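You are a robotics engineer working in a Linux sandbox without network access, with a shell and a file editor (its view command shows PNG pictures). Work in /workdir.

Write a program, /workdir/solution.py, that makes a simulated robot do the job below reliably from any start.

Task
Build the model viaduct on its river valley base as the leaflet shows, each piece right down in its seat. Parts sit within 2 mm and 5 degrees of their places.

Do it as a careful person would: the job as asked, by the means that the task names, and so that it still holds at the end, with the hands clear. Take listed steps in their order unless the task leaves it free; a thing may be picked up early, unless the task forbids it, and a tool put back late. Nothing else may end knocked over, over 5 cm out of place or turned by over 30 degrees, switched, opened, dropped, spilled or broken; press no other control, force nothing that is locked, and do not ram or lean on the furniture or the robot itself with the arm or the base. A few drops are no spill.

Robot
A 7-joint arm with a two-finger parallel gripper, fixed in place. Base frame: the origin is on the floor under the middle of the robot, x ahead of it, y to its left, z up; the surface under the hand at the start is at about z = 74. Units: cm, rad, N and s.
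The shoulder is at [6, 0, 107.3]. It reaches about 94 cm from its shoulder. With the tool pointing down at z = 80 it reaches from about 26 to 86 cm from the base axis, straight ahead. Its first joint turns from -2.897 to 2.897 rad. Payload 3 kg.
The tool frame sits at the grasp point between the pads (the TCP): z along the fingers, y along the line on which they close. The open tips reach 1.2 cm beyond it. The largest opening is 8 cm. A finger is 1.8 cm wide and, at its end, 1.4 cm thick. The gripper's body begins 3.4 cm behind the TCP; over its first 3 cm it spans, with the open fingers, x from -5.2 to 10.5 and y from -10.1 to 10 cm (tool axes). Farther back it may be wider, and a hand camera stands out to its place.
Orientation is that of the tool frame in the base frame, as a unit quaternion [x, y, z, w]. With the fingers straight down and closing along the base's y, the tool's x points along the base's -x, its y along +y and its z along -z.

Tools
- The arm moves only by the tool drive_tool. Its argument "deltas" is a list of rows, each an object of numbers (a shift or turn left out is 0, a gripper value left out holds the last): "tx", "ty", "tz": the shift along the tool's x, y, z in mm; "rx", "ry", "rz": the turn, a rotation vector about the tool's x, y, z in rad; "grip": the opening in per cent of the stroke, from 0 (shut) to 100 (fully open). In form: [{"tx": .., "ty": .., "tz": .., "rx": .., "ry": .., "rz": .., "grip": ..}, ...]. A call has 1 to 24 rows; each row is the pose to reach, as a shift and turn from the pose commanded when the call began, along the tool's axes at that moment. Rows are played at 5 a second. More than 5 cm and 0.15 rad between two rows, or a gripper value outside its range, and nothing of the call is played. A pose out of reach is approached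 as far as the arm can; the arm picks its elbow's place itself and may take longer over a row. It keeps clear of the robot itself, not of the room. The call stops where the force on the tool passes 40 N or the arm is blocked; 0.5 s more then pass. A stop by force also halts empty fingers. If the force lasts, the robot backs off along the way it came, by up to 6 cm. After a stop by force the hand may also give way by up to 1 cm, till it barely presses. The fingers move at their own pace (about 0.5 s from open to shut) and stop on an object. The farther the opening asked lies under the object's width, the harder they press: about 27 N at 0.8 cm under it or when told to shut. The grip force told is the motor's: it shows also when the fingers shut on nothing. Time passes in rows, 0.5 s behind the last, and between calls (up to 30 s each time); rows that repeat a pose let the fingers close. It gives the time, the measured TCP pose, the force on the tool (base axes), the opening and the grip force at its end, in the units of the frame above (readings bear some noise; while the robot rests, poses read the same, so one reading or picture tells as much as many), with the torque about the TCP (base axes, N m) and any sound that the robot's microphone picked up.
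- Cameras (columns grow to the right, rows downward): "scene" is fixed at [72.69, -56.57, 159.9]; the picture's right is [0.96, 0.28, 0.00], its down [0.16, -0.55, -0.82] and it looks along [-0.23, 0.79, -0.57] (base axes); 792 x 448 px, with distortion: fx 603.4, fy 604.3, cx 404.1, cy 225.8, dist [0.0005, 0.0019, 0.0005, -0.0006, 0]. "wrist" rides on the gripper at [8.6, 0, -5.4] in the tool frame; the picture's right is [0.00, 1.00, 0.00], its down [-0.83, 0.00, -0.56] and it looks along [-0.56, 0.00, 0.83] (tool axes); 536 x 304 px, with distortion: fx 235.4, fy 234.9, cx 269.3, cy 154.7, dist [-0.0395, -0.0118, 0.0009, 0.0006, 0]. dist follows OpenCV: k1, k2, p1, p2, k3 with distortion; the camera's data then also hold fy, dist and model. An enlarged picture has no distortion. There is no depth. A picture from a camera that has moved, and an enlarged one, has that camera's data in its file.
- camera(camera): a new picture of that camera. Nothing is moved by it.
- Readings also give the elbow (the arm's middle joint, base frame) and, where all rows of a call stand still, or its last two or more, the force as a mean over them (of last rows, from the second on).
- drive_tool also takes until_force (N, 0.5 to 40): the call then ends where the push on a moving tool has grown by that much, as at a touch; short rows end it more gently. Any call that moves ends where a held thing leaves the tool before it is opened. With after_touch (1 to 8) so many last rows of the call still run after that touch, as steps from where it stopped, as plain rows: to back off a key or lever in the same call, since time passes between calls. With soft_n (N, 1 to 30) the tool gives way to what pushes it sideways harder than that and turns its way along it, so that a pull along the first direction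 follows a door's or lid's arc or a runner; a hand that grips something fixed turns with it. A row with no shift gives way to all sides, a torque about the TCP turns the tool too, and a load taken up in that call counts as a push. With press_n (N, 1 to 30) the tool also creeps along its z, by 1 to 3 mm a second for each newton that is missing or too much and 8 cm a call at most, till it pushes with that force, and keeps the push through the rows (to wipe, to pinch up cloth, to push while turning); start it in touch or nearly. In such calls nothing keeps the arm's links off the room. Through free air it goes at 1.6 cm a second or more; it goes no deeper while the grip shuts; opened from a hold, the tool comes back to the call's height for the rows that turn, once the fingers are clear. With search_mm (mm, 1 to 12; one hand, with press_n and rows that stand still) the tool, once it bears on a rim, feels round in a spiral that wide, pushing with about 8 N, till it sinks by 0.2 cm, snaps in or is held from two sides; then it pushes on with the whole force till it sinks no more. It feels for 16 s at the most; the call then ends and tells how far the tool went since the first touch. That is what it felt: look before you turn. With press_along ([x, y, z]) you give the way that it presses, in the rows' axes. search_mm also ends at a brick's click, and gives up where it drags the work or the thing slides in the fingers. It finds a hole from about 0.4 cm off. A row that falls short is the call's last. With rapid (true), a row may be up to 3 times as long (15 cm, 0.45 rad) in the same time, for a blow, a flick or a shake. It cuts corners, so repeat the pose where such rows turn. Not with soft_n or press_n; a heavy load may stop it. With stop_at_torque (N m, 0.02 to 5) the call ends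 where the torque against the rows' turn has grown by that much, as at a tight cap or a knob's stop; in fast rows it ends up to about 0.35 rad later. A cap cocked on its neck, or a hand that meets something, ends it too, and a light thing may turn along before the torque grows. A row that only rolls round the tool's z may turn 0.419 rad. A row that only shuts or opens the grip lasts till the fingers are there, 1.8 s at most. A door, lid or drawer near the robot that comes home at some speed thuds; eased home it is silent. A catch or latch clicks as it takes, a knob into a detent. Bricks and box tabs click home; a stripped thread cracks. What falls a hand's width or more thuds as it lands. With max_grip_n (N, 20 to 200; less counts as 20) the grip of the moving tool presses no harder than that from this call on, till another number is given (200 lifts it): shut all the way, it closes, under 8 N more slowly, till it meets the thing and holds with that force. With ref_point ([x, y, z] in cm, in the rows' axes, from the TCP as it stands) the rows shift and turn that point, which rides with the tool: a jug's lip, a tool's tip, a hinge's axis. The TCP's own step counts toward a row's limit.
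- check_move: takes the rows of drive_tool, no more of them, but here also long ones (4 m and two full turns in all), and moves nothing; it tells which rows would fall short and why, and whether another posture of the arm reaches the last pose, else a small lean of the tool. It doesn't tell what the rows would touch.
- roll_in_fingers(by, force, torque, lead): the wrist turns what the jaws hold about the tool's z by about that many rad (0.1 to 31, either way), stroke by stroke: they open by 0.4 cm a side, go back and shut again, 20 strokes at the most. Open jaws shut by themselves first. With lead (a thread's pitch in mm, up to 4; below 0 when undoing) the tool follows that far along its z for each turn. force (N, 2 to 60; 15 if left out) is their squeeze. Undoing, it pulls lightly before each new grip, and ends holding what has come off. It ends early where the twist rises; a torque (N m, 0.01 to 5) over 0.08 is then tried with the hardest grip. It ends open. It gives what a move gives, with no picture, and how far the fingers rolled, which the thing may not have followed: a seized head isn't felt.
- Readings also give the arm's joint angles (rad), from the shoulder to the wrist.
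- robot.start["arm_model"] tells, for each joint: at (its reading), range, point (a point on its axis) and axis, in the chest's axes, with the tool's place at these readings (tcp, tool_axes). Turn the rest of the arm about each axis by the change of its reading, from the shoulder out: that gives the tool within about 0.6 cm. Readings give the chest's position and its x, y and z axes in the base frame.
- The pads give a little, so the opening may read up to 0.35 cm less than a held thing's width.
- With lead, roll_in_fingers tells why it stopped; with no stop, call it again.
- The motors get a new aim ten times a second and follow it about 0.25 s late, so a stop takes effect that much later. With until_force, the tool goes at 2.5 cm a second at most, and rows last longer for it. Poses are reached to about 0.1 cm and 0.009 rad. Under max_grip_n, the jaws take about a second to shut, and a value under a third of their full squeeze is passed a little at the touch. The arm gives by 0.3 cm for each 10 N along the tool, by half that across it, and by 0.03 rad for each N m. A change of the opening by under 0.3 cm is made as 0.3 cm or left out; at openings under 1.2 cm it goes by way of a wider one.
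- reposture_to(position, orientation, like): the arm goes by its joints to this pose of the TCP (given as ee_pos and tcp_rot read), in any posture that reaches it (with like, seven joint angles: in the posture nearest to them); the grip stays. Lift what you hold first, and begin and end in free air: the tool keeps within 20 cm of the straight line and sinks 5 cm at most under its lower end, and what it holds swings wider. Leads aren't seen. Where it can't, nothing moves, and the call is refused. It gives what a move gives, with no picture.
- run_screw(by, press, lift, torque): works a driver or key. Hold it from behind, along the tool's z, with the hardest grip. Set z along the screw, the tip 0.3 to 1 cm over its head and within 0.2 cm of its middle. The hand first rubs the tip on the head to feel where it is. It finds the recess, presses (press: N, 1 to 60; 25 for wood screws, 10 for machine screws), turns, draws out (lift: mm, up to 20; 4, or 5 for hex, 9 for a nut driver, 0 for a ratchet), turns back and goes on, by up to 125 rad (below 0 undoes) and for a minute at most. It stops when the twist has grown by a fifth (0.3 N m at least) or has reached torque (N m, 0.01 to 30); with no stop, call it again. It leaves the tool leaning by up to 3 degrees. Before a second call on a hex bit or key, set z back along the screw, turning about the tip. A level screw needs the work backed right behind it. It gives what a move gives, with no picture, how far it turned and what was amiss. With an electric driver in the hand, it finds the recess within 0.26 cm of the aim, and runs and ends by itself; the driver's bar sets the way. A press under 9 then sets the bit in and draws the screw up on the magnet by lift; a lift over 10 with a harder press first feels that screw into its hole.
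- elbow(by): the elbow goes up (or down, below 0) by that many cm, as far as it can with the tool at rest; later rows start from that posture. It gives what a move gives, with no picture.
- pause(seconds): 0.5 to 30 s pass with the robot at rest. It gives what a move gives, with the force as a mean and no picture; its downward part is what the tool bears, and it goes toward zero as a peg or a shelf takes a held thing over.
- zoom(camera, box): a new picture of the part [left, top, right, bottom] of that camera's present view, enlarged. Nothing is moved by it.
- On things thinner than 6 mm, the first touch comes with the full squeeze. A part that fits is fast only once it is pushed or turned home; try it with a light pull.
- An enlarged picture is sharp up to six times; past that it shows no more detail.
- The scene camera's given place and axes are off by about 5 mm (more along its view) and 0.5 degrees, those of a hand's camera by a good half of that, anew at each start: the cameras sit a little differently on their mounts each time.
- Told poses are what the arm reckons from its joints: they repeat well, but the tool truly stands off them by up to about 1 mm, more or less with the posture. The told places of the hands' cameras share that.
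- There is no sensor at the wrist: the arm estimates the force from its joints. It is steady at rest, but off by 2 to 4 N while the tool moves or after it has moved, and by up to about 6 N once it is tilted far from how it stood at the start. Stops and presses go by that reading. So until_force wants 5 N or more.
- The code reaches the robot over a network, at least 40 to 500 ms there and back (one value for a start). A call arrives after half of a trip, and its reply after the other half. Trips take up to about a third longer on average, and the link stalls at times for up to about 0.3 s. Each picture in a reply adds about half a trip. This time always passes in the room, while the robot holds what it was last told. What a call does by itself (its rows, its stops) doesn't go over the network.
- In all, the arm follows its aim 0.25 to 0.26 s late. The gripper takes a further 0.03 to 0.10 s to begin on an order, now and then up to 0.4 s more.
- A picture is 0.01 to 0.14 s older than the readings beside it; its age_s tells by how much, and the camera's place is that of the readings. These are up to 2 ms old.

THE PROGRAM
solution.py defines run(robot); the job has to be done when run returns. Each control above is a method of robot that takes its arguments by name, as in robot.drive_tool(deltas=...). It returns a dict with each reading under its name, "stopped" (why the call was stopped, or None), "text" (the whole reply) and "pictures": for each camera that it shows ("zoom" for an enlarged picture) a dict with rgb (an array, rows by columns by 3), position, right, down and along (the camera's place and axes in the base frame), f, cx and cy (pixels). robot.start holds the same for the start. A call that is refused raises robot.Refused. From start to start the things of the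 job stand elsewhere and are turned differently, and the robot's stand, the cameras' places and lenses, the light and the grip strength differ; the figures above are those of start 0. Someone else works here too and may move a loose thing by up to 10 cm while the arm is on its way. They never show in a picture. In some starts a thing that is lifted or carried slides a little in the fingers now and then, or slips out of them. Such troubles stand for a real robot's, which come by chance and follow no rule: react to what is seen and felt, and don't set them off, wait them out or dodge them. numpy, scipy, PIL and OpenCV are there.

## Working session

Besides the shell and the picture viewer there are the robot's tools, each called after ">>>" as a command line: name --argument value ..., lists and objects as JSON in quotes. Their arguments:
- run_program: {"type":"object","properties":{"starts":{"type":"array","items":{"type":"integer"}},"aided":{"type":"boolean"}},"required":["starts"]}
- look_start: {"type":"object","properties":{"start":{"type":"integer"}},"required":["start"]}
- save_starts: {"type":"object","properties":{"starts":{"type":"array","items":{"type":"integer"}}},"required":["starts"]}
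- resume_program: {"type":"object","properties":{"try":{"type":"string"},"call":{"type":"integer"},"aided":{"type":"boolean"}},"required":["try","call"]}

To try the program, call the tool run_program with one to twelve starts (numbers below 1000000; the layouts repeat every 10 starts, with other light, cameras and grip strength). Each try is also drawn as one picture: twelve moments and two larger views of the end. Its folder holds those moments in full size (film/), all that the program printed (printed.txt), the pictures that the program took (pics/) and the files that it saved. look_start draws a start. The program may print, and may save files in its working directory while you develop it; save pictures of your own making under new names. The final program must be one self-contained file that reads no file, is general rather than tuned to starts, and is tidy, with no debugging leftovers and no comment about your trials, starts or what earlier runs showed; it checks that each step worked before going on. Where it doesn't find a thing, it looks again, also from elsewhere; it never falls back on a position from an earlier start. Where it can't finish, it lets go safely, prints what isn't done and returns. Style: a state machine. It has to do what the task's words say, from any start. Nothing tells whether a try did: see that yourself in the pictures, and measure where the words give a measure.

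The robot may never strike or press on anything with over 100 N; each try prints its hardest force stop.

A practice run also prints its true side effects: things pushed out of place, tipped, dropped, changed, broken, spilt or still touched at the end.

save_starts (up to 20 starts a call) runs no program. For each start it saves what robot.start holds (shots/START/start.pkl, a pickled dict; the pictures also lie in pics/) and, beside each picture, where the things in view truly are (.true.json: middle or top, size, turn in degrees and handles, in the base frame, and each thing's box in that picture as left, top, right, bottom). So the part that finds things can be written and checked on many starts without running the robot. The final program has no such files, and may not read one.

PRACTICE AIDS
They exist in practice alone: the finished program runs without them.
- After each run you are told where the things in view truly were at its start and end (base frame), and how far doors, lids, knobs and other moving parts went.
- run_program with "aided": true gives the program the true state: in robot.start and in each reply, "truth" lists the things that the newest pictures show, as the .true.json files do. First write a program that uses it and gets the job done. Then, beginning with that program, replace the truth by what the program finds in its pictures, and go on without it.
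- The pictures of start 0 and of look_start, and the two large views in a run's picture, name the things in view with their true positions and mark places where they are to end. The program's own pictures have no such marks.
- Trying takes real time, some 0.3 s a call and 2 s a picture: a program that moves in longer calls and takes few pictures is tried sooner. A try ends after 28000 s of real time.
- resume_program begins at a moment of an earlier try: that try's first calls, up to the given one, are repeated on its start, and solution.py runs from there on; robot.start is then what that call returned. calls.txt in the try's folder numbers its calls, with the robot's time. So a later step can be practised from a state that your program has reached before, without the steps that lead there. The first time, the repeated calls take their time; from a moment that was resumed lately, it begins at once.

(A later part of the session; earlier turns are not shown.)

View /workdir/runs/030_start59/film.png

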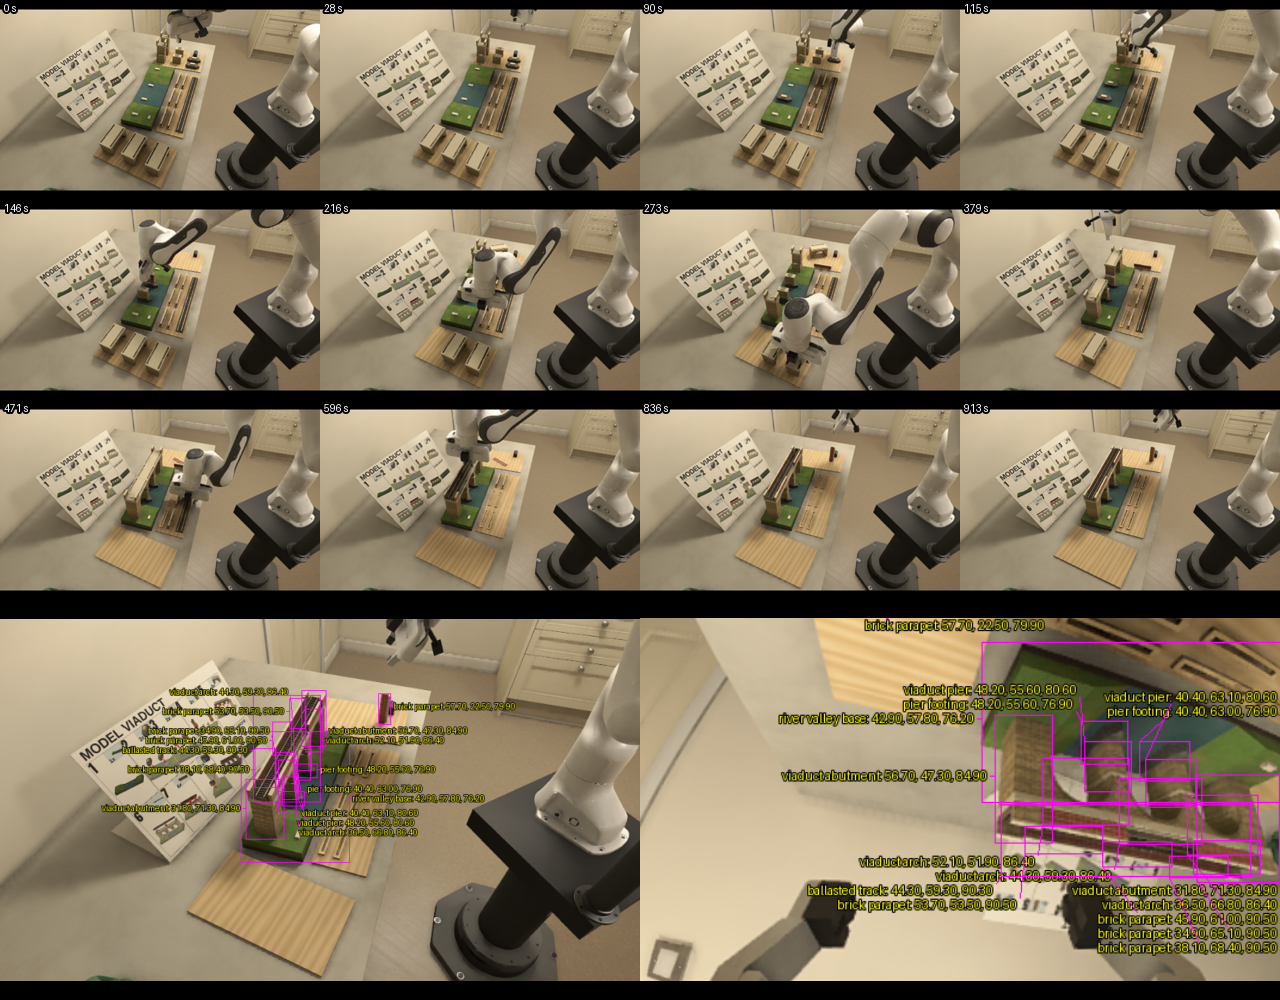

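```bash
cd /workdir; wc -l dev/*.py; cat dev/build.sh; cat dev/core.py
```

```text
   258 dev/arm.py
    57 dev/ba.py
   206 dev/bench.py
   562 dev/builder.py
   289 dev/core.py
   317 dev/core_ba.py
   106 dev/devhook.py
     7 dev/hk_cling.py
    19 dev/hk_drop.py
    27 dev/hk_rub.py
    27 dev/hk_scatter.py
    19 dev/hk_touch.py
   208 dev/kit.py
    12 dev/lg.py
    28 dev/mv.py
    13 dev/ortho.py
    74 dev/pmodel.py
    19 dev/q.py
     9 dev/rv.py
   324 dev/sight.py
    14 dev/slides.py
     5 dev/sub.py
    22 dev/sv.py
    41 dev/tools.py
     7 dev/trailer.py
    13 dev/wire.py
  2683 total
#!/bin/sh
# build.sh dev|final
cd /workdir/dev
cat core.py sight.py kit.py arm.py bench.py builder.py > ../solution.py
[ "$1" = final ] || cat trailer.py >> ../solution.py
python3 -m py_compile ../solution.py && wc -l ../solution.py
from collections import Counter
from functools import lru_cache
from itertools import chain, islice, product

import numpy as np
import cv2
from numpy.linalg import inv as inverse
from scipy.linalg import eigh
from scipy.ndimage import gaussian_filter1d, grey_dilation
from scipy.spatial import ConvexHull
from scipy.spatial.transform import Rotation

# ---------------------------------------------------------------- rigid motions

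UP = np.array([0.0, 0.0, 1.0])


def pose(position=(0, 0, 0), rotation=None):
    matrix = np.eye(4)
    matrix[:3, 3] = position
    if rotation is not None:
        matrix[:3, :3] = rotation
    return matrix


def turn(vector):
    return Rotation.from_rotvec(vector).as_matrix()


def turn_vector(rotation):
    return Rotation.from_matrix(rotation).as_rotvec()


def turn_onto(source, target):
    return Rotation.align_vectors([target], [source])[0].as_matrix()


def flat_pose(x, y, z, yaw=0.0):
    return pose((x, y, z), turn(UP * yaw))


def apply(matrix, points):
    return np.asarray(points, float) @ matrix[:3, :3].T + matrix[:3, 3]


def twist_pose(twist):
    return pose(twist[:3], turn(twist[3:]))


def pose_twist(matrix):
    return np.r_[matrix[:3, 3], turn_vector(matrix[:3, :3])]


def yaw_of(matrix):
    return np.arctan2(matrix[1, 0], matrix[0, 0])


def offset(first, second, points=((0, 0, 0), (5, 0, 0), (0, 5, 0)), axes=3):
    """How far apart two poses put the same points, at most. With two axes, height does not count."""
    return np.linalg.norm((apply(first, points) - apply(second, points))[:, :axes], axis=1).max()


def unit(vector):
    return np.asarray(vector, float) / max(np.linalg.norm(vector), 1e-9)


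# ---------------------------------------------------------------- shapes

COLOURS = {
    "pale": (195, 170, 128), "stone": (152, 123, 82), "granite": (105, 92, 73), "slate": (81, 71, 60),
    "timber": (105, 80, 53), "door": (255, 214, 150), "glass": (200, 195, 164), "brick": (120, 74, 49),
    "grass": (104, 112, 53), "water": (78, 91, 76), "soil": (70, 54, 38), "wood": (174, 139, 92),
    "table": (174, 153, 124), "ballast": (100, 81, 60), "rail": (232, 201, 151),
    "slot": (77, 66, 47), "rubber": (65, 58, 46), "metal": (200, 178, 149),
}
MATERIALS = list(COLOURS)


class Shape:
    """A union of convex solids, each given as (corner points, material)."""

    def __init__(self, solids):
        self.points = np.vstack([points for points, _ in solids])
        self.faces, normals, materials, edges, buried, first = [], [], [], [], [], 0
        hulls = [ConvexHull(points) for points, _ in solids]
        self.bounds = [hull.equations for hull in hulls]
        self.centroid = np.average([hull.points.mean(axis=0) for hull in hulls], 0, [hull.volume for hull in hulls])
        for (points, material), planes in zip(solids, self.bounds):
            owners = {}
            for index in np.unique(np.round(planes, 4) + 0.0, axis=0, return_index=True)[1]:
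                normal, offset = planes[index, :3], planes[index, 3]
                ring = np.flatnonzero(np.abs(points @ normal + offset) < 1e-4)
                spokes = points[ring] - points[ring].mean(axis=0)
                ring = ring[np.argsort(np.arctan2(np.cross(spokes[0], spokes) @ normal, spokes @ spokes[0]))] + first
                for ends in zip(ring, np.roll(ring, 1)):
                    owners.setdefault(tuple(sorted(ends)), []).append(len(self.faces))
                skin = self.points[ring] * 0.99 + self.points[ring].mean(axis=0) * 0.01 + normal * 1e-3
                buried.append(any((skin @ other[:, :3].T + other[:, 3] < 1e-4).all() for other in self.bounds))
                self.faces.append(ring)
                normals.append(normal)
                materials.append(MATERIALS.index(material))
            edges += [ends + tuple(faces) for ends, faces in owners.items() if len(faces) == 2]
            first += len(points)
        self.normals, self.materials, self.edges = np.array(normals), np.array(materials), np.array(edges)
        self.exposed = ~np.array(buried)
        self.edges = self.edges[self.exposed[self.edges[:, 2:]].any(axis=1)]
        self.anchors = np.array([ring[0] for ring in self.faces])
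        self.low, self.high = self.points.min(axis=0), self.points.max(axis=0)
        self.centre = (self.low + self.high) / 2
        self.hull = self.points[ConvexHull(self.points).vertices]
        self.radius = np.linalg.norm(self.hull - self.centre, axis=1).max()

    def rests(self, steadiness):
        """Yields the poses in which the shape lies on level ground, its weight over the origin, and takes some tilt."""
        for normal in np.unique(np.round(ConvexHull(self.hull).equations[:, :3], 4) + 0.0, axis=0):
            lying = pose(rotation=turn_onto(normal, -UP)) @ pose(-self.centroid)
            corners = apply(lying, self.hull)
            height = -corners[:, 2].min()
            if ConvexHull(corners[corners[:, 2] < 0.03 - height, :2]).equations[:, 2].max() < -steadiness * height:
                yield pose(UP * height) @ lying

    def skin(self, spacing):
        """Points that cover the outer faces."""
        points = []
        for face in np.flatnonzero(self.exposed):
            ring = self.points[self.faces[face]]
            for b, c in zip(ring[1:], ring[2:]):
                count = int(np.linalg.norm([b - ring[0], c - ring[0], c - b], axis=1).max() / spacing) + 1
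                i, j = np.tril_indices(count + 1)
                points.append(ring[0] + np.outer(i - j, b - ring[0]) / count + np.outer(j, c - ring[0]) / count)
        points = np.vstack([self.hull] + points)
        kept = np.unique(np.round(points / spacing), axis=0, return_index=True)[1]
        return np.vstack([self.hull, points[kept]])


class Body:
    def __init__(self, shape, place):
        self.shape, self.pose = shape, place

    @property
    def middle(self):
        return apply(self.pose, self.shape.centre)

    @property
    def corners(self):
        return apply(self.pose, self.shape.hull)

    def distance(self, points, limit=4.0):
        """How far points lie outside the body (negative inside), up to the limit."""
        local = apply(inverse(self.pose), points)
        result = np.full(len(local), limit)
        near = np.flatnonzero(((local > self.shape.low - limit) & (local < self.shape.high + limit)).all(axis=1))
        for planes in self.shape.bounds if len(near) else ():
            result[near] = np.minimum(result[near], (local[near] @ planes[:, :3].T + planes[:, 3]).max(axis=1))
        return result


def loft(*levels):
    """Corners of stacked rectangles, each (middle x, middle y, length, width, z)."""
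    return np.array([(x + i * dx / 2, y + j * dy / 2, z)
                     for x, y, dx, dy, z in levels for i in (-1, 1) for j in (-1, 1)], float)


def block(x, y, dx, dy, bottom, top):
    return loft((x, y, dx, dy, bottom), (x, y, dx, dy, top))


def peg(x, y, dx, dy, bottom, height, bevel):
    top = bottom + height
    return loft((x, y, dx, dy, bottom), (x, y, dx, dy, top - bevel), (x, y, dx - 2 * bevel, dy - 2 * bevel, top))


def extrude(outline, axis, start, end):
    return np.array([np.insert(np.array(corner, float), axis, level) for corner in outline for level in (start, end)])


# ---------------------------------------------------------------- pictures

GAMMA = 2.2
FEATURE_MIX = np.array([[0.33, 2.2, 0.6], [0.45, -2.2, 0.6], [0.22, 0.0, -1.2]])


def features(rgb):
    """Log brightness and two stressed log colour ratios: their steps ignore exposure and colour cast."""
    return np.log(np.maximum(rgb, 0) + 14.0) @ FEATURE_MIX


ALBEDO = features(np.array(list(COLOURS.values())))
TOP_LIGHT, FRONT_LIGHT = np.array([0.0, -0.04, -0.06]), np.array([0.43, 0.03, 0.02])


class View:
    """An undistorted picture and its camera. `screens` are the fingers, where they hide part of it."""

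    def __init__(self, rgb, focal, centre, camera):
        self.rgb = rgb.astype(np.float32)
        self.height, self.width = rgb.shape[:2]
        self.f, self.centre, self.pose = focal, np.array(centre, float), camera
        self.screens = []

    def local(self, points):
        return (points - self.pose[:3, 3]) @ self.pose[:3, :3]

    def pixels(self, local):
        return local[..., :2] / np.maximum(local[..., 2:], 0.5) * self.f + self.centre

    def project(self, points):
        return self.pixels(self.local(points))

    def inside(self, pixels, margin=0):
        return ((pixels >= margin) & (pixels <= np.array([self.width, self.height]) - 1 - margin)).all(axis=-1)

    def crop(self, ends):
        """Cuts line segments down to their parts in the picture; those outside shrink to points."""
        corners = self.rays(np.array([(0, 0), (1, 0), (1, 1), (0, 1)]) * (self.width - 1.0, self.height - 1.0))
        first, last = (self.local(ends) @ np.cross(corners, np.roll(corners, -1, axis=0)).T).transpose(1, 0, 2)
        crossing = first / np.where(first == last, 1e-9, first - last)
        enter = np.where(first < 0, np.where(last < 0, 1, crossing), 0).max(axis=1)
        leave = np.maximum(np.where(last < 0, crossing.clip(0, 1), 1).min(axis=1), enter)
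        return ends[:, :1] + np.column_stack([enter, leave])[..., None] * np.diff(ends, axis=1)

    def rays(self, pixels):
        return np.concatenate([(pixels - self.centre) / self.f, np.ones_like(pixels[..., :1])], axis=-1)


def sample(image, pixels):
    """Bilinear values of an image at a two-dimensional array of pixel positions."""
    return cv2.remap(image, pixels.astype(np.float32), None, cv2.INTER_LINEAR, borderMode=cv2.BORDER_REPLICATE)


def clip_near(polygon, near=1.0):
    kept = []
    for a, b in zip(polygon, np.roll(polygon, -1, axis=0)):
        if a[2] >= near:
            kept.append(a)
        if (a[2] >= near) != (b[2] >= near):
            kept.append(a + (b - a) * (near - a[2]) / (b[2] - a[2]))
    return np.array(kept)


class Rendering:
    """Which face of which body each pixel of a view should show. Face 0 is the backdrop."""

    def __init__(self, view, bodies, backdrop="table"):
        self.view = view
        self.labels = np.zeros((view.height, view.width), np.int32)
        nearness = np.zeros(self.labels.shape, np.float32)
        across = ((np.arange(view.width) - view.centre[0]) / view.f).astype(np.float32)
        down = ((np.arange(view.height) - view.centre[1]) / view.f).astype(np.float32)[:, None]
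        planes, normals, materials = [np.zeros((1, 3))], [UP[None]], [[MATERIALS.index(backdrop)]]
        self.first, count = {}, 1
        size = np.array([view.width, view.height])
        for body in list(bodies) + view.screens:
            shape = body.shape
            local = view.local(apply(body.pose, shape.points))
            pixels = view.pixels(local)
            normal = shape.normals @ body.pose[:3, :3].T
            facing = normal @ view.pose[:3, :3]
            offset = np.einsum("ij,ij->i", facing, local[shape.anchors])
            plane = facing / np.where(np.abs(offset) < 1e-6, 1e-6, offset)[:, None]
            in_view = local[:, 2].max() > 1 and (pixels.max(axis=0) >= 0).all() and (pixels.min(axis=0) < size).all()
            for face in np.flatnonzero(shape.exposed & (offset < -0.05)) if in_view else ():
                ring = shape.faces[face]
                if local[ring, 2].max() <= 1:
                    continue
                outline = pixels[ring] if local[ring, 2].min() >= 1 else view.pixels(clip_near(local[ring]))
                x0, y0 = np.maximum(outline.min(axis=0), 0).astype(int)
                x1, y1 = np.minimum(outline.max(axis=0) + 2, size).astype(int)
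                if x1 <= x0 or y1 <= y0:
                    continue
                mask = np.zeros((y1 - y0, x1 - x0), np.uint8)
                cv2.fillConvexPoly(mask, np.round((outline - (x0, y0)) * 16).astype(np.int32), 1, cv2.LINE_8, 4)
                a, b, c = plane[face].astype(np.float32)
                depth = np.minimum(a * across[x0:x1] + b * down[y0:y1] + c, 1 / max(local[ring, 2].min(), 1))
                nearer = (mask > 0) & (depth > nearness[y0:y1, x0:x1])
                nearness[y0:y1, x0:x1][nearer] = depth[nearer]
                self.labels[y0:y1, x0:x1][nearer] = count + face
            self.first[body] = count
            count += len(shape.faces)
            planes.append(plane)
            normals.append(normal)
            materials.append(shape.materials)
        self.planes, self.normals, self.materials = np.vstack(planes), np.vstack(normals), np.concatenate(materials)
        facing = (-self.normals @ view.pose[:3, 2:3]).clip(0)
        self.features = ALBEDO[self.materials] + self.normals[:, 2:] * TOP_LIGHT + facing * FRONT_LIGHT

    def at(self, pixels):
        x, y = np.round(pixels).astype(int).transpose(pixels.ndim - 1, *range(pixels.ndim - 1))
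        return self.labels[y.clip(0, self.view.height - 1), x.clip(0, self.view.width - 1)]
```

```bash
cd /workdir; cat dev/sight.py
```

```text
# ---------------------------------------------------------------- edge matching

# How much the features vary within one surface, and how far a real edge's step may be from the expected.
GRAIN, SHADING = np.float32([0.09, 0.028, 0.02]), np.float32([0.27, 0.075, 0.048])
SEEN = 0.52


class Edges:
    """The visible, contrasting edges of some bodies in one view, cut into short pieces."""

    def __init__(self, rendering, bodies, piece=14.0):
        view = self.view = rendering.view
        ends = view.crop(np.vstack([apply(body.pose, body.shape.points)[body.shape.edges[:, :2]] for body in bodies]))
        faces = np.vstack([body.shape.edges[:, 2:] + rendering.first[body] for body in bodies])
        owner = np.repeat(np.arange(len(bodies)), [len(body.shape.edges) for body in bodies])
        local = view.local(ends)
        span = np.diff(view.pixels(local), axis=1)[:, 0]
        length = np.linalg.norm(span, axis=1)
        counts = np.where((local[..., 2].min(axis=1) > 1) & (length > 7), np.ceil(length / piece), 0).astype(int)
        edge = np.repeat(np.arange(len(counts)), counts)
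        rank = np.arange(len(edge)) - np.repeat(np.cumsum(counts) - counts, counts)
        trim = (1.5 / length[edge])[:, None]
        along = trim + (1 - 2 * trim) * (rank[:, None] + np.linspace(0.07, 0.93, 7)) / counts[edge, None]
        along /= along + (1 - along) * local[edge, 1:, 2] / local[edge, :1, 2]
        points = ends[edge, :1] + along[..., None] * (ends[edge, 1:] - ends[edge, :1])
        local = view.local(points)
        pixels = view.pixels(local)
        normal = span[edge, ::-1] * (-1, 1) / length[edge, None]

        near, far = (np.array([rendering.at(pixels + side * gap * normal[:, None]) for side in (-1, 1)])
                     for gap in (1.4, 3.0))
        owned = ((near == faces[edge, :1]) | (near == faces[edge, 1:])).any(axis=0)
        hidden = (np.einsum("spkj,pkj->spk", rendering.planes[near], local) > 1 + 0.06 / local[..., 2]).any(axis=0)
        looks = rendering.features
        step = (looks[near[1]] + looks[far[1]] - looks[near[0]] - looks[far[0]]) / 2
        expected = np.sort(step, axis=1)[:, 3]
        clean = np.linalg.norm(looks[near] - looks[far], axis=-1).max(axis=0) < 0.22
        alike = np.linalg.norm(step - expected[:, None], axis=-1) < 0.25
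        good = owned & ~hidden & alike & view.inside(pixels, 5)
        keep = (good.sum(axis=1) >= 5) & (contrast(expected) > 3.5)

        self.share = good[keep] / good[keep].sum(axis=1, keepdims=True)
        self.samples, self.normal, self.expected = pixels[keep], normal[keep], expected[keep]
        self.owner = owner[edge[keep]]
        self.trust = np.where((good & clean).sum(axis=1) >= 5, 1.0, 0.25)[keep] * (contrast(self.expected) / 4 - 0.6).clip(0, 1)
        self.points = np.einsum("pk,pkj->pj", self.share, points[keep])
        middle = view.local(self.points)
        slope = np.column_stack([self.normal, -(self.normal * middle[:, :2]).sum(axis=1) / middle[:, 2]])
        self.gradient = (slope * view.f / middle[:, 2:]) @ view.pose[:3, :3].T

    def jacobian(self, frame):
        """Pixels across each piece for a small twist about `frame`, in that frame's axes."""
        lever = np.cross(self.points - frame[:3, 3], self.gradient)
        return np.hstack([self.gradient @ frame[:3, :3], lever @ frame[:3, :3]])

    def read(self, reach):
        """For each piece and offset across it: the exact place of a colour step there, and its score."""
        if not len(self.points):
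            return np.zeros((2, 0, 2 * reach + 1))
        offsets = np.arange(-reach - 4, reach + 5)
        grid = self.samples[:, :, None] + offsets[:, None] * self.normal[:, None, None]
        values = sample(self.view.rgb, grid.reshape(len(grid), -1, 2)).reshape(*grid.shape[:3], 3)
        looks = features(np.einsum("pk,pkoc->poc", self.share, values))
        score = step_score((looks[:, 6:-2] + looks[:, 7:-1] - looks[:, 1:-7] - looks[:, 2:-6]) / 2,
                           self.expected[:, None])
        light = np.einsum("pk,pkoc->poc", self.share, 255 * (values / 255) ** GAMMA)
        change = gaussian_filter1d(light, 0.8, axis=1, order=1)
        direction = light[:, 6:-2] - light[:, 2:-6]
        direction /= np.linalg.norm(direction, axis=2, keepdims=True) + 1e-6
        left, mid, right = ((change[:, k:k + 2 * reach + 1] * direction).sum(axis=2) for k in (3, 4, 5))
        peak = (mid >= left) & (mid > right) & (mid > 0.2)
        fraction = np.where(peak, 0.5 * (left - right) / np.minimum(left - 2 * mid + right, -1e-6), 0)
        return np.array([offsets[4:-4] + fraction, peak * score * self.trust[:, None]])


def contrast(step):
    return np.linalg.norm(step / GRAIN, axis=-1)


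def step_score(seen, expected):
    """The chance that a colour step is the expected edge, rather than texture or some other edge."""
    size, miss = np.minimum(seen ** 2 @ GRAIN ** -2, 60), (seen - expected) ** 2 @ SHADING ** -2
    ratio = (3 + size) / (3 + miss)
    return 1 - 1 / (1 + ratio * ratio * ratio / 45)


def nearest_steps(steps, predicted, width):
    shifts, scores = steps
    weights = scores / (1 + ((shifts - predicted[:, None]) / width) ** 2) ** 2
    best = np.arange(len(predicted)), weights.argmax(axis=1)
    return shifts[best], weights[best]


def solve(steps, jacobian, sigma, so_far, start, width):
    """Robust least squares: the change of the unknowns that lays the pieces on the steps."""
    change = start
    for tolerance in np.geomspace(width, 1.2, 5):
        shifts, weights = nearest_steps(steps, jacobian @ change, tolerance)
        weighted = jacobian.T * weights / tolerance ** 2
        change = np.linalg.solve(weighted @ jacobian + np.diag(sigma ** -2), weighted @ shifts - so_far / sigma ** 2)
    return change


def sweep(steps, jacobian, sigma, spread):
    """Tries a grid over the three least known unknowns; gives the best and the grid's pitch in pixels."""
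    axes = [axis for axis in np.argsort(-spread)[:3] if spread[axis] > 1.5]
    if not axes:
        return np.zeros(6), 1.5
    counts = np.ceil(spread[axes] / 1.5).clip(1, 10).astype(int)
    pitch = max(1.5, (spread[axes] / counts).max())
    grid = np.zeros((np.prod(2 * counts + 1), 6))
    ticks = [np.linspace(-2.5, 2.5, 2 * count + 1) * sigma[axis] for axis, count in zip(axes, counts)]
    grid[:, axes] = np.stack(np.meshgrid(*ticks), axis=-1).reshape(-1, len(axes))
    lag = np.arange(-int(1.5 * pitch), int(1.5 * pitch) + 1)
    scores = grey_dilation(steps[1], structure=-0.35 * (lag[None] / pitch) ** 2, mode="constant").clip(0)
    rows = np.arange(0, len(scores), len(scores) // 500 + 1)
    columns = (grid @ jacobian[rows].T + scores.shape[1] / 2).astype(int).clip(0, scores.shape[1] - 1)
    total = scores[rows, columns].sum(axis=1) - 0.3 * ((grid / sigma) ** 2).sum(axis=1)
    return grid[total.argmax()], pitch


def locate(views, group, scene, frame, sigma):
    """Moves a group of bodies as one till its edges meet those in the views.

    `sigma` tells how far it may be off, as a twist about `frame`. The result, from 0 to 1, is the
    share of the expected edges that were found, lowered if those that fix one direction are missing."""
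    sigma, total = np.maximum(sigma, 1e-4), np.zeros(6)
    scene = [body for body in scene if body not in group] + list(group)
    for stage in range(3):
        edges = [Edges(Rendering(view, scene), group) for view in views]
        jacobian = np.vstack([found.jacobian(frame) for found in edges])
        if len(jacobian) < 8:
            return 0.0
        spread = 2.5 * sigma * np.percentile(np.abs(jacobian), 97, axis=0)
        reach = int(np.clip(np.linalg.norm(spread) + 4, 6, 70)) if stage == 0 else (8, 4)[stage - 1]
        steps = np.concatenate([found.read(reach) for found in edges], axis=1)
        start, width = sweep(steps, jacobian, sigma, spread) if stage == 0 else (np.zeros(6), 3.0 / stage)
        change = solve(steps, jacobian, sigma, total, start, width)
        total += change
        motion = frame @ twist_pose(change) @ inverse(frame)
        frame = motion @ frame
        for body in group:
            body.pose = motion @ body.pose
    weights = nearest_steps(steps, jacobian @ change, 1.6)[1]
    trust = np.concatenate([found.trust for found in edges])
    found, expected = (jacobian.T * share @ jacobian + np.diag(2 / sigma ** 2) for share in (weights, trust))
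    return float(min(weights.sum() / trust.sum(), eigh(found, expected, eigvals_only=True)[0] + 0.25))


def refit(views, group, scene, frame, priors, least=0.45):
    """Locates bodies near their known poses. On failure they stay as they were.

    `priors` are the ways in which they may be off, the likeliest first. A later one has to fit clearly better."""
    before = best = [body.pose for body in group]
    for rank, sigma in enumerate(priors):
        quality = locate(views, group, scene, frame, sigma)
        if 0.25 < quality and (rank or quality < 0.7):
            moved = group[0].pose @ inverse(before[0]) @ frame
            quality = locate(views, group, scene, moved, np.min(priors, axis=0) / 2)
        if quality > (max(least, SEEN) if rank else least):
            least, best = quality + 0.08, [body.pose for body in group]
        for body, place in zip(group, before):
            body.pose = place
        if least > 0.68:
            break
    for body, place in zip(group, best):
        body.pose = place
    return best is not before


def turn_to_fit(views, part, scene, margin=0.0):
    """Turns a thing end for end if the views show it better that way round. True if it was turned."""
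    fits = []
    for place in (part.pose, part.pose @ HALF_TURN):
        part.pose = place
        for spread in (0.3, 0.15):
            quality = locate(views, [part], scene, pose(part.middle), spread * np.array([1, 1, 0.2, 0.01, 0.01, 0.1]))
        fits.append((quality, part.pose))
    turned = fits[1][0] > fits[0][0] + margin
    part.pose = fits[turned][1]
    return turned


def brightness(view, points):
    return features(sample(view.rgb, view.project(points)[None]))[0, :, 0]


def in_sight(views, body, scene):
    return sum(Edges(Rendering(view, scene), [body]).trust.sum() for view in views) > 20


def calibrate(views, bodies, known):
    """Fits bodies that lie at known heights and the hand camera's seat on its mount, all together.

    `known` is the mount's correction so far. Gives the further correction."""
    first = 3 * len(bodies)
    sigma = np.r_[[0.5, 0.5, 0.03] * len(bodies), (0.3, 0.3, 0.5), [0.005] * 3, ([0.03] * 3 + [0.0008] * 3) * len(views)]
    total = np.zeros(len(sigma))
    total[first:first + 6] = pose_twist(known)
    correction = np.eye(4)
    for reach, width in ((12, 6.0), (7, 3.0), (4, 2.0)):
        blocks, steps = [], []
        for index, view in enumerate(views):
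            edges = Edges(Rendering(view, bodies), bodies)
            rows = np.zeros((len(edges.points), len(sigma)))
            for number, body in enumerate(bodies):
                own = edges.owner == number
                rows[own, 3 * number:3 * number + 3] = edges.jacobian(pose(body.middle))[own][:, [0, 1, 5]]
            for column in (first, first + 6 + 6 * index):
                rows[:, column:column + 6] = -edges.jacobian(view.pose)
            blocks.append(rows)
            steps.append(edges.read(reach))
        change = solve(np.concatenate(steps, axis=1), np.vstack(blocks), sigma, total, np.zeros(len(sigma)), width)
        total += change
        for body, (x, y, yaw) in zip(bodies, change[:first].reshape(-1, 3)):
            body.pose = pose(body.middle) @ flat_pose(x, y, 0, yaw) @ pose(-body.middle) @ body.pose
        shared, *own = change[first:].reshape(-1, 6)
        correction = correction @ twist_pose(shared)
        for view, twist in zip(views, own):
            view.pose = view.pose @ twist_pose(shared + twist)
    return correction


# ---------------------------------------------------------------- searching

SECTORS = 16


@lru_cache(maxsize=None)
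def template(kind, rest, backdrop, sector):
    """Pairs of points on either side of a lying thing's edges, seen from one sector, and the steps between them."""
    body = Body(kind.shape, kind.rests[rest])
    azimuth, elevation = (sector % SECTORS) * 2 * np.pi / SECTORS, (sector // SECTORS + 0.5) * np.pi / 12
    along = -np.array([np.cos(azimuth) * np.cos(elevation), np.sin(azimuth) * np.cos(elevation), np.sin(elevation)])
    right = unit(np.cross(along, UP))
    distance, scale = 30 + 2 * kind.shape.radius, 4 / kind.grain
    size = int(2.6 * kind.shape.radius * scale) + 20
    camera = pose(body.middle - distance * along, np.column_stack([right, np.cross(along, right), along]))
    view = View(np.zeros((size, size, 3)), distance * scale, (size / 2, size / 2), camera)
    rendering = Rendering(view, [body], backdrop)
    image = cv2.GaussianBlur(rendering.features[rendering.labels].astype(np.float32), (0, 0), 1.4)
    slopes = np.stack([cv2.Sobel(image, cv2.CV_32F, 1, 0), cv2.Sobel(image, cv2.CV_32F, 0, 1)], axis=-2)
    strength = np.linalg.norm(slopes, axis=(2, 3)) * (rendering.labels > 0)
    pixels = []
    while not pixels or (len(pixels) < 48 and strength.max() > 0.5):
        pixels.append(np.unravel_index(strength.argmax(), strength.shape)[::-1])
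        cv2.circle(strength, tuple(map(int, pixels[-1])), max(4, size // 22), 0, -1)
    pixels = np.array(pixels)
    normal = np.linalg.svd(slopes[pixels[:, 1], pixels[:, 0]])[0][..., 0]
    inner, outer = (sample(image, (pixels + side * 4 * normal)[None])[0] for side in (-1, 1))
    rays = view.rays(pixels.astype(float))
    depth = 1 / np.einsum("ij,ij->i", rays, rendering.planes[rendering.at(pixels)]).clip(1e-3)
    points = apply(camera, rays * depth.clip(30, 30 + 4 * kind.shape.radius)[:, None])
    across = normal @ camera[:3, :2].T * kind.grain
    clear = contrast(outer - inner) > 4
    return (points - across)[clear], (points + across)[clear], (outer - inner)[clear]


def scan(views, kind, rest, backdrop, spots, yaws):
    """Rates each pairing of a yaw and a spot by how much of the thing's outline the views show there."""
    total, weight = np.zeros((2, len(yaws), len(spots)))
    for view in views:
        shown = np.flatnonzero(view.inside(view.project(spots), -20) & (view.local(spots)[:, 2] > 5))
        if not len(shown):
            continue
        sight = view.pose[:3, 3] - spots[shown] - UP * kind.rests[rest][2, 3]
        distance = np.linalg.norm(sight, axis=1)
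        blur = 0.35 * kind.grain * view.f / np.median(distance)
        image = cv2.GaussianBlur(features(view.rgb).astype(np.float32), (0, 0), max(blur, 0.5))
        band = (np.arcsin(sight[:, 2] / distance) / (np.pi / 12)).astype(int).clip(0, 5)
        origins = view.local(spots[shown]).astype(np.float32)
        for row, yaw in enumerate(yaws):
            azimuth = np.round((np.arctan2(sight[:, 1], sight[:, 0]) - yaw) * SECTORS / 2 / np.pi).astype(int)
            sectors = band * SECTORS + azimuth % SECTORS
            axes = (turn(UP * yaw).T @ view.pose[:3, :3]).astype(np.float32)
            for sector in np.unique(sectors):
                *sides, expected = template(kind, rest, backdrop, int(sector))
                if len(expected) < 6:
                    continue
                members = np.flatnonzero(sectors == sector)[:30000]
                inner, outer = (view.pixels(origins[members, None] + side.astype(np.float32) @ axes) for side in sides)
                seen = view.inside(inner, 2)
                scores = step_score(sample(image, outer) - sample(image, inner), expected) * seen
                total[row, shown[members]] += scores.mean(axis=1)
                weight[row, shown[members]] += seen.mean(axis=1)
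    return total / np.maximum(weight + 0.3, 1.0)


def spots_in(frame, length, width, pitch):
    """A grid over a rectangle about a frame's origin."""
    x, y = (np.linspace(-size / 2, size / 2, int(size / pitch) + 1) for size in (length, width))
    return apply(frame, np.stack(np.meshgrid(x, y, 0.0), axis=-1).reshape(-1, 3))


def search(views, kind, scene, ground, count=1, yaws=None, rests=(0,), tilt=0.0, least=0.45):
    """Finds up to `count` things of a kind that lie clear of the known ones.

    `ground` holds the spots where they may lie, by the material there; `tilt` is how far they may be propped up."""
    pitch = 1.2 * kind.grain / kind.shape.radius
    guesses = []
    for rest, (backdrop, spots) in product(rests, ground.items()):
        full = np.pi if kind.reversible and rest == 0 else 2 * np.pi
        turns = np.linspace(0, full, int(full / pitch) + 1, endpoint=False) if yaws is None else yaws
        scores = scan(views, kind, rest, backdrop, spots, turns)
        for _ in range(3 * count + 4):
            row, column = np.unravel_index(scores.argmax(), scores.shape)
            guesses.append((scores[row, column], flat_pose(*spots[column], turns[row]), rest))
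            similar = np.cos(turns - turns[row]) > np.cos(4 * pitch)
            scores[np.ix_(similar, np.linalg.norm(spots - spots[column], axis=1) < 4 * kind.grain)] = 0
    guesses = [(score, frame, Part(kind, frame @ kind.rests[rest])) for score, frame, rest in guesses if score > 0.12]
    guesses = [guess for guess in sorted(guesses, key=lambda guess: -guess[0]) if not guess[2].overlaps(scene, 0.2 + 8 * tilt)]
    sigma = np.array([0.6 * kind.grain, 0.6 * kind.grain, 0.04 + 3 * tilt, tilt, tilt, 0.7 * pitch])
    fitted = [(score + locate(views, [part], scene, frame, sigma), frame, part)
              for score, frame, part in guesses[:3 * (count + len(rests) + 1)]]
    found = []
    for rating, frame, part in sorted(fitted, key=lambda entry: -entry[0]):
        if len(found) < count and rating > least and not part.overlaps(scene + found):
            if locate(views, [part], scene + found, frame, sigma / 2.5) > least:
                if not kind.reversible:
                    turn_to_fit(views, part, scene + found)
                found.append(part)
    return found
```

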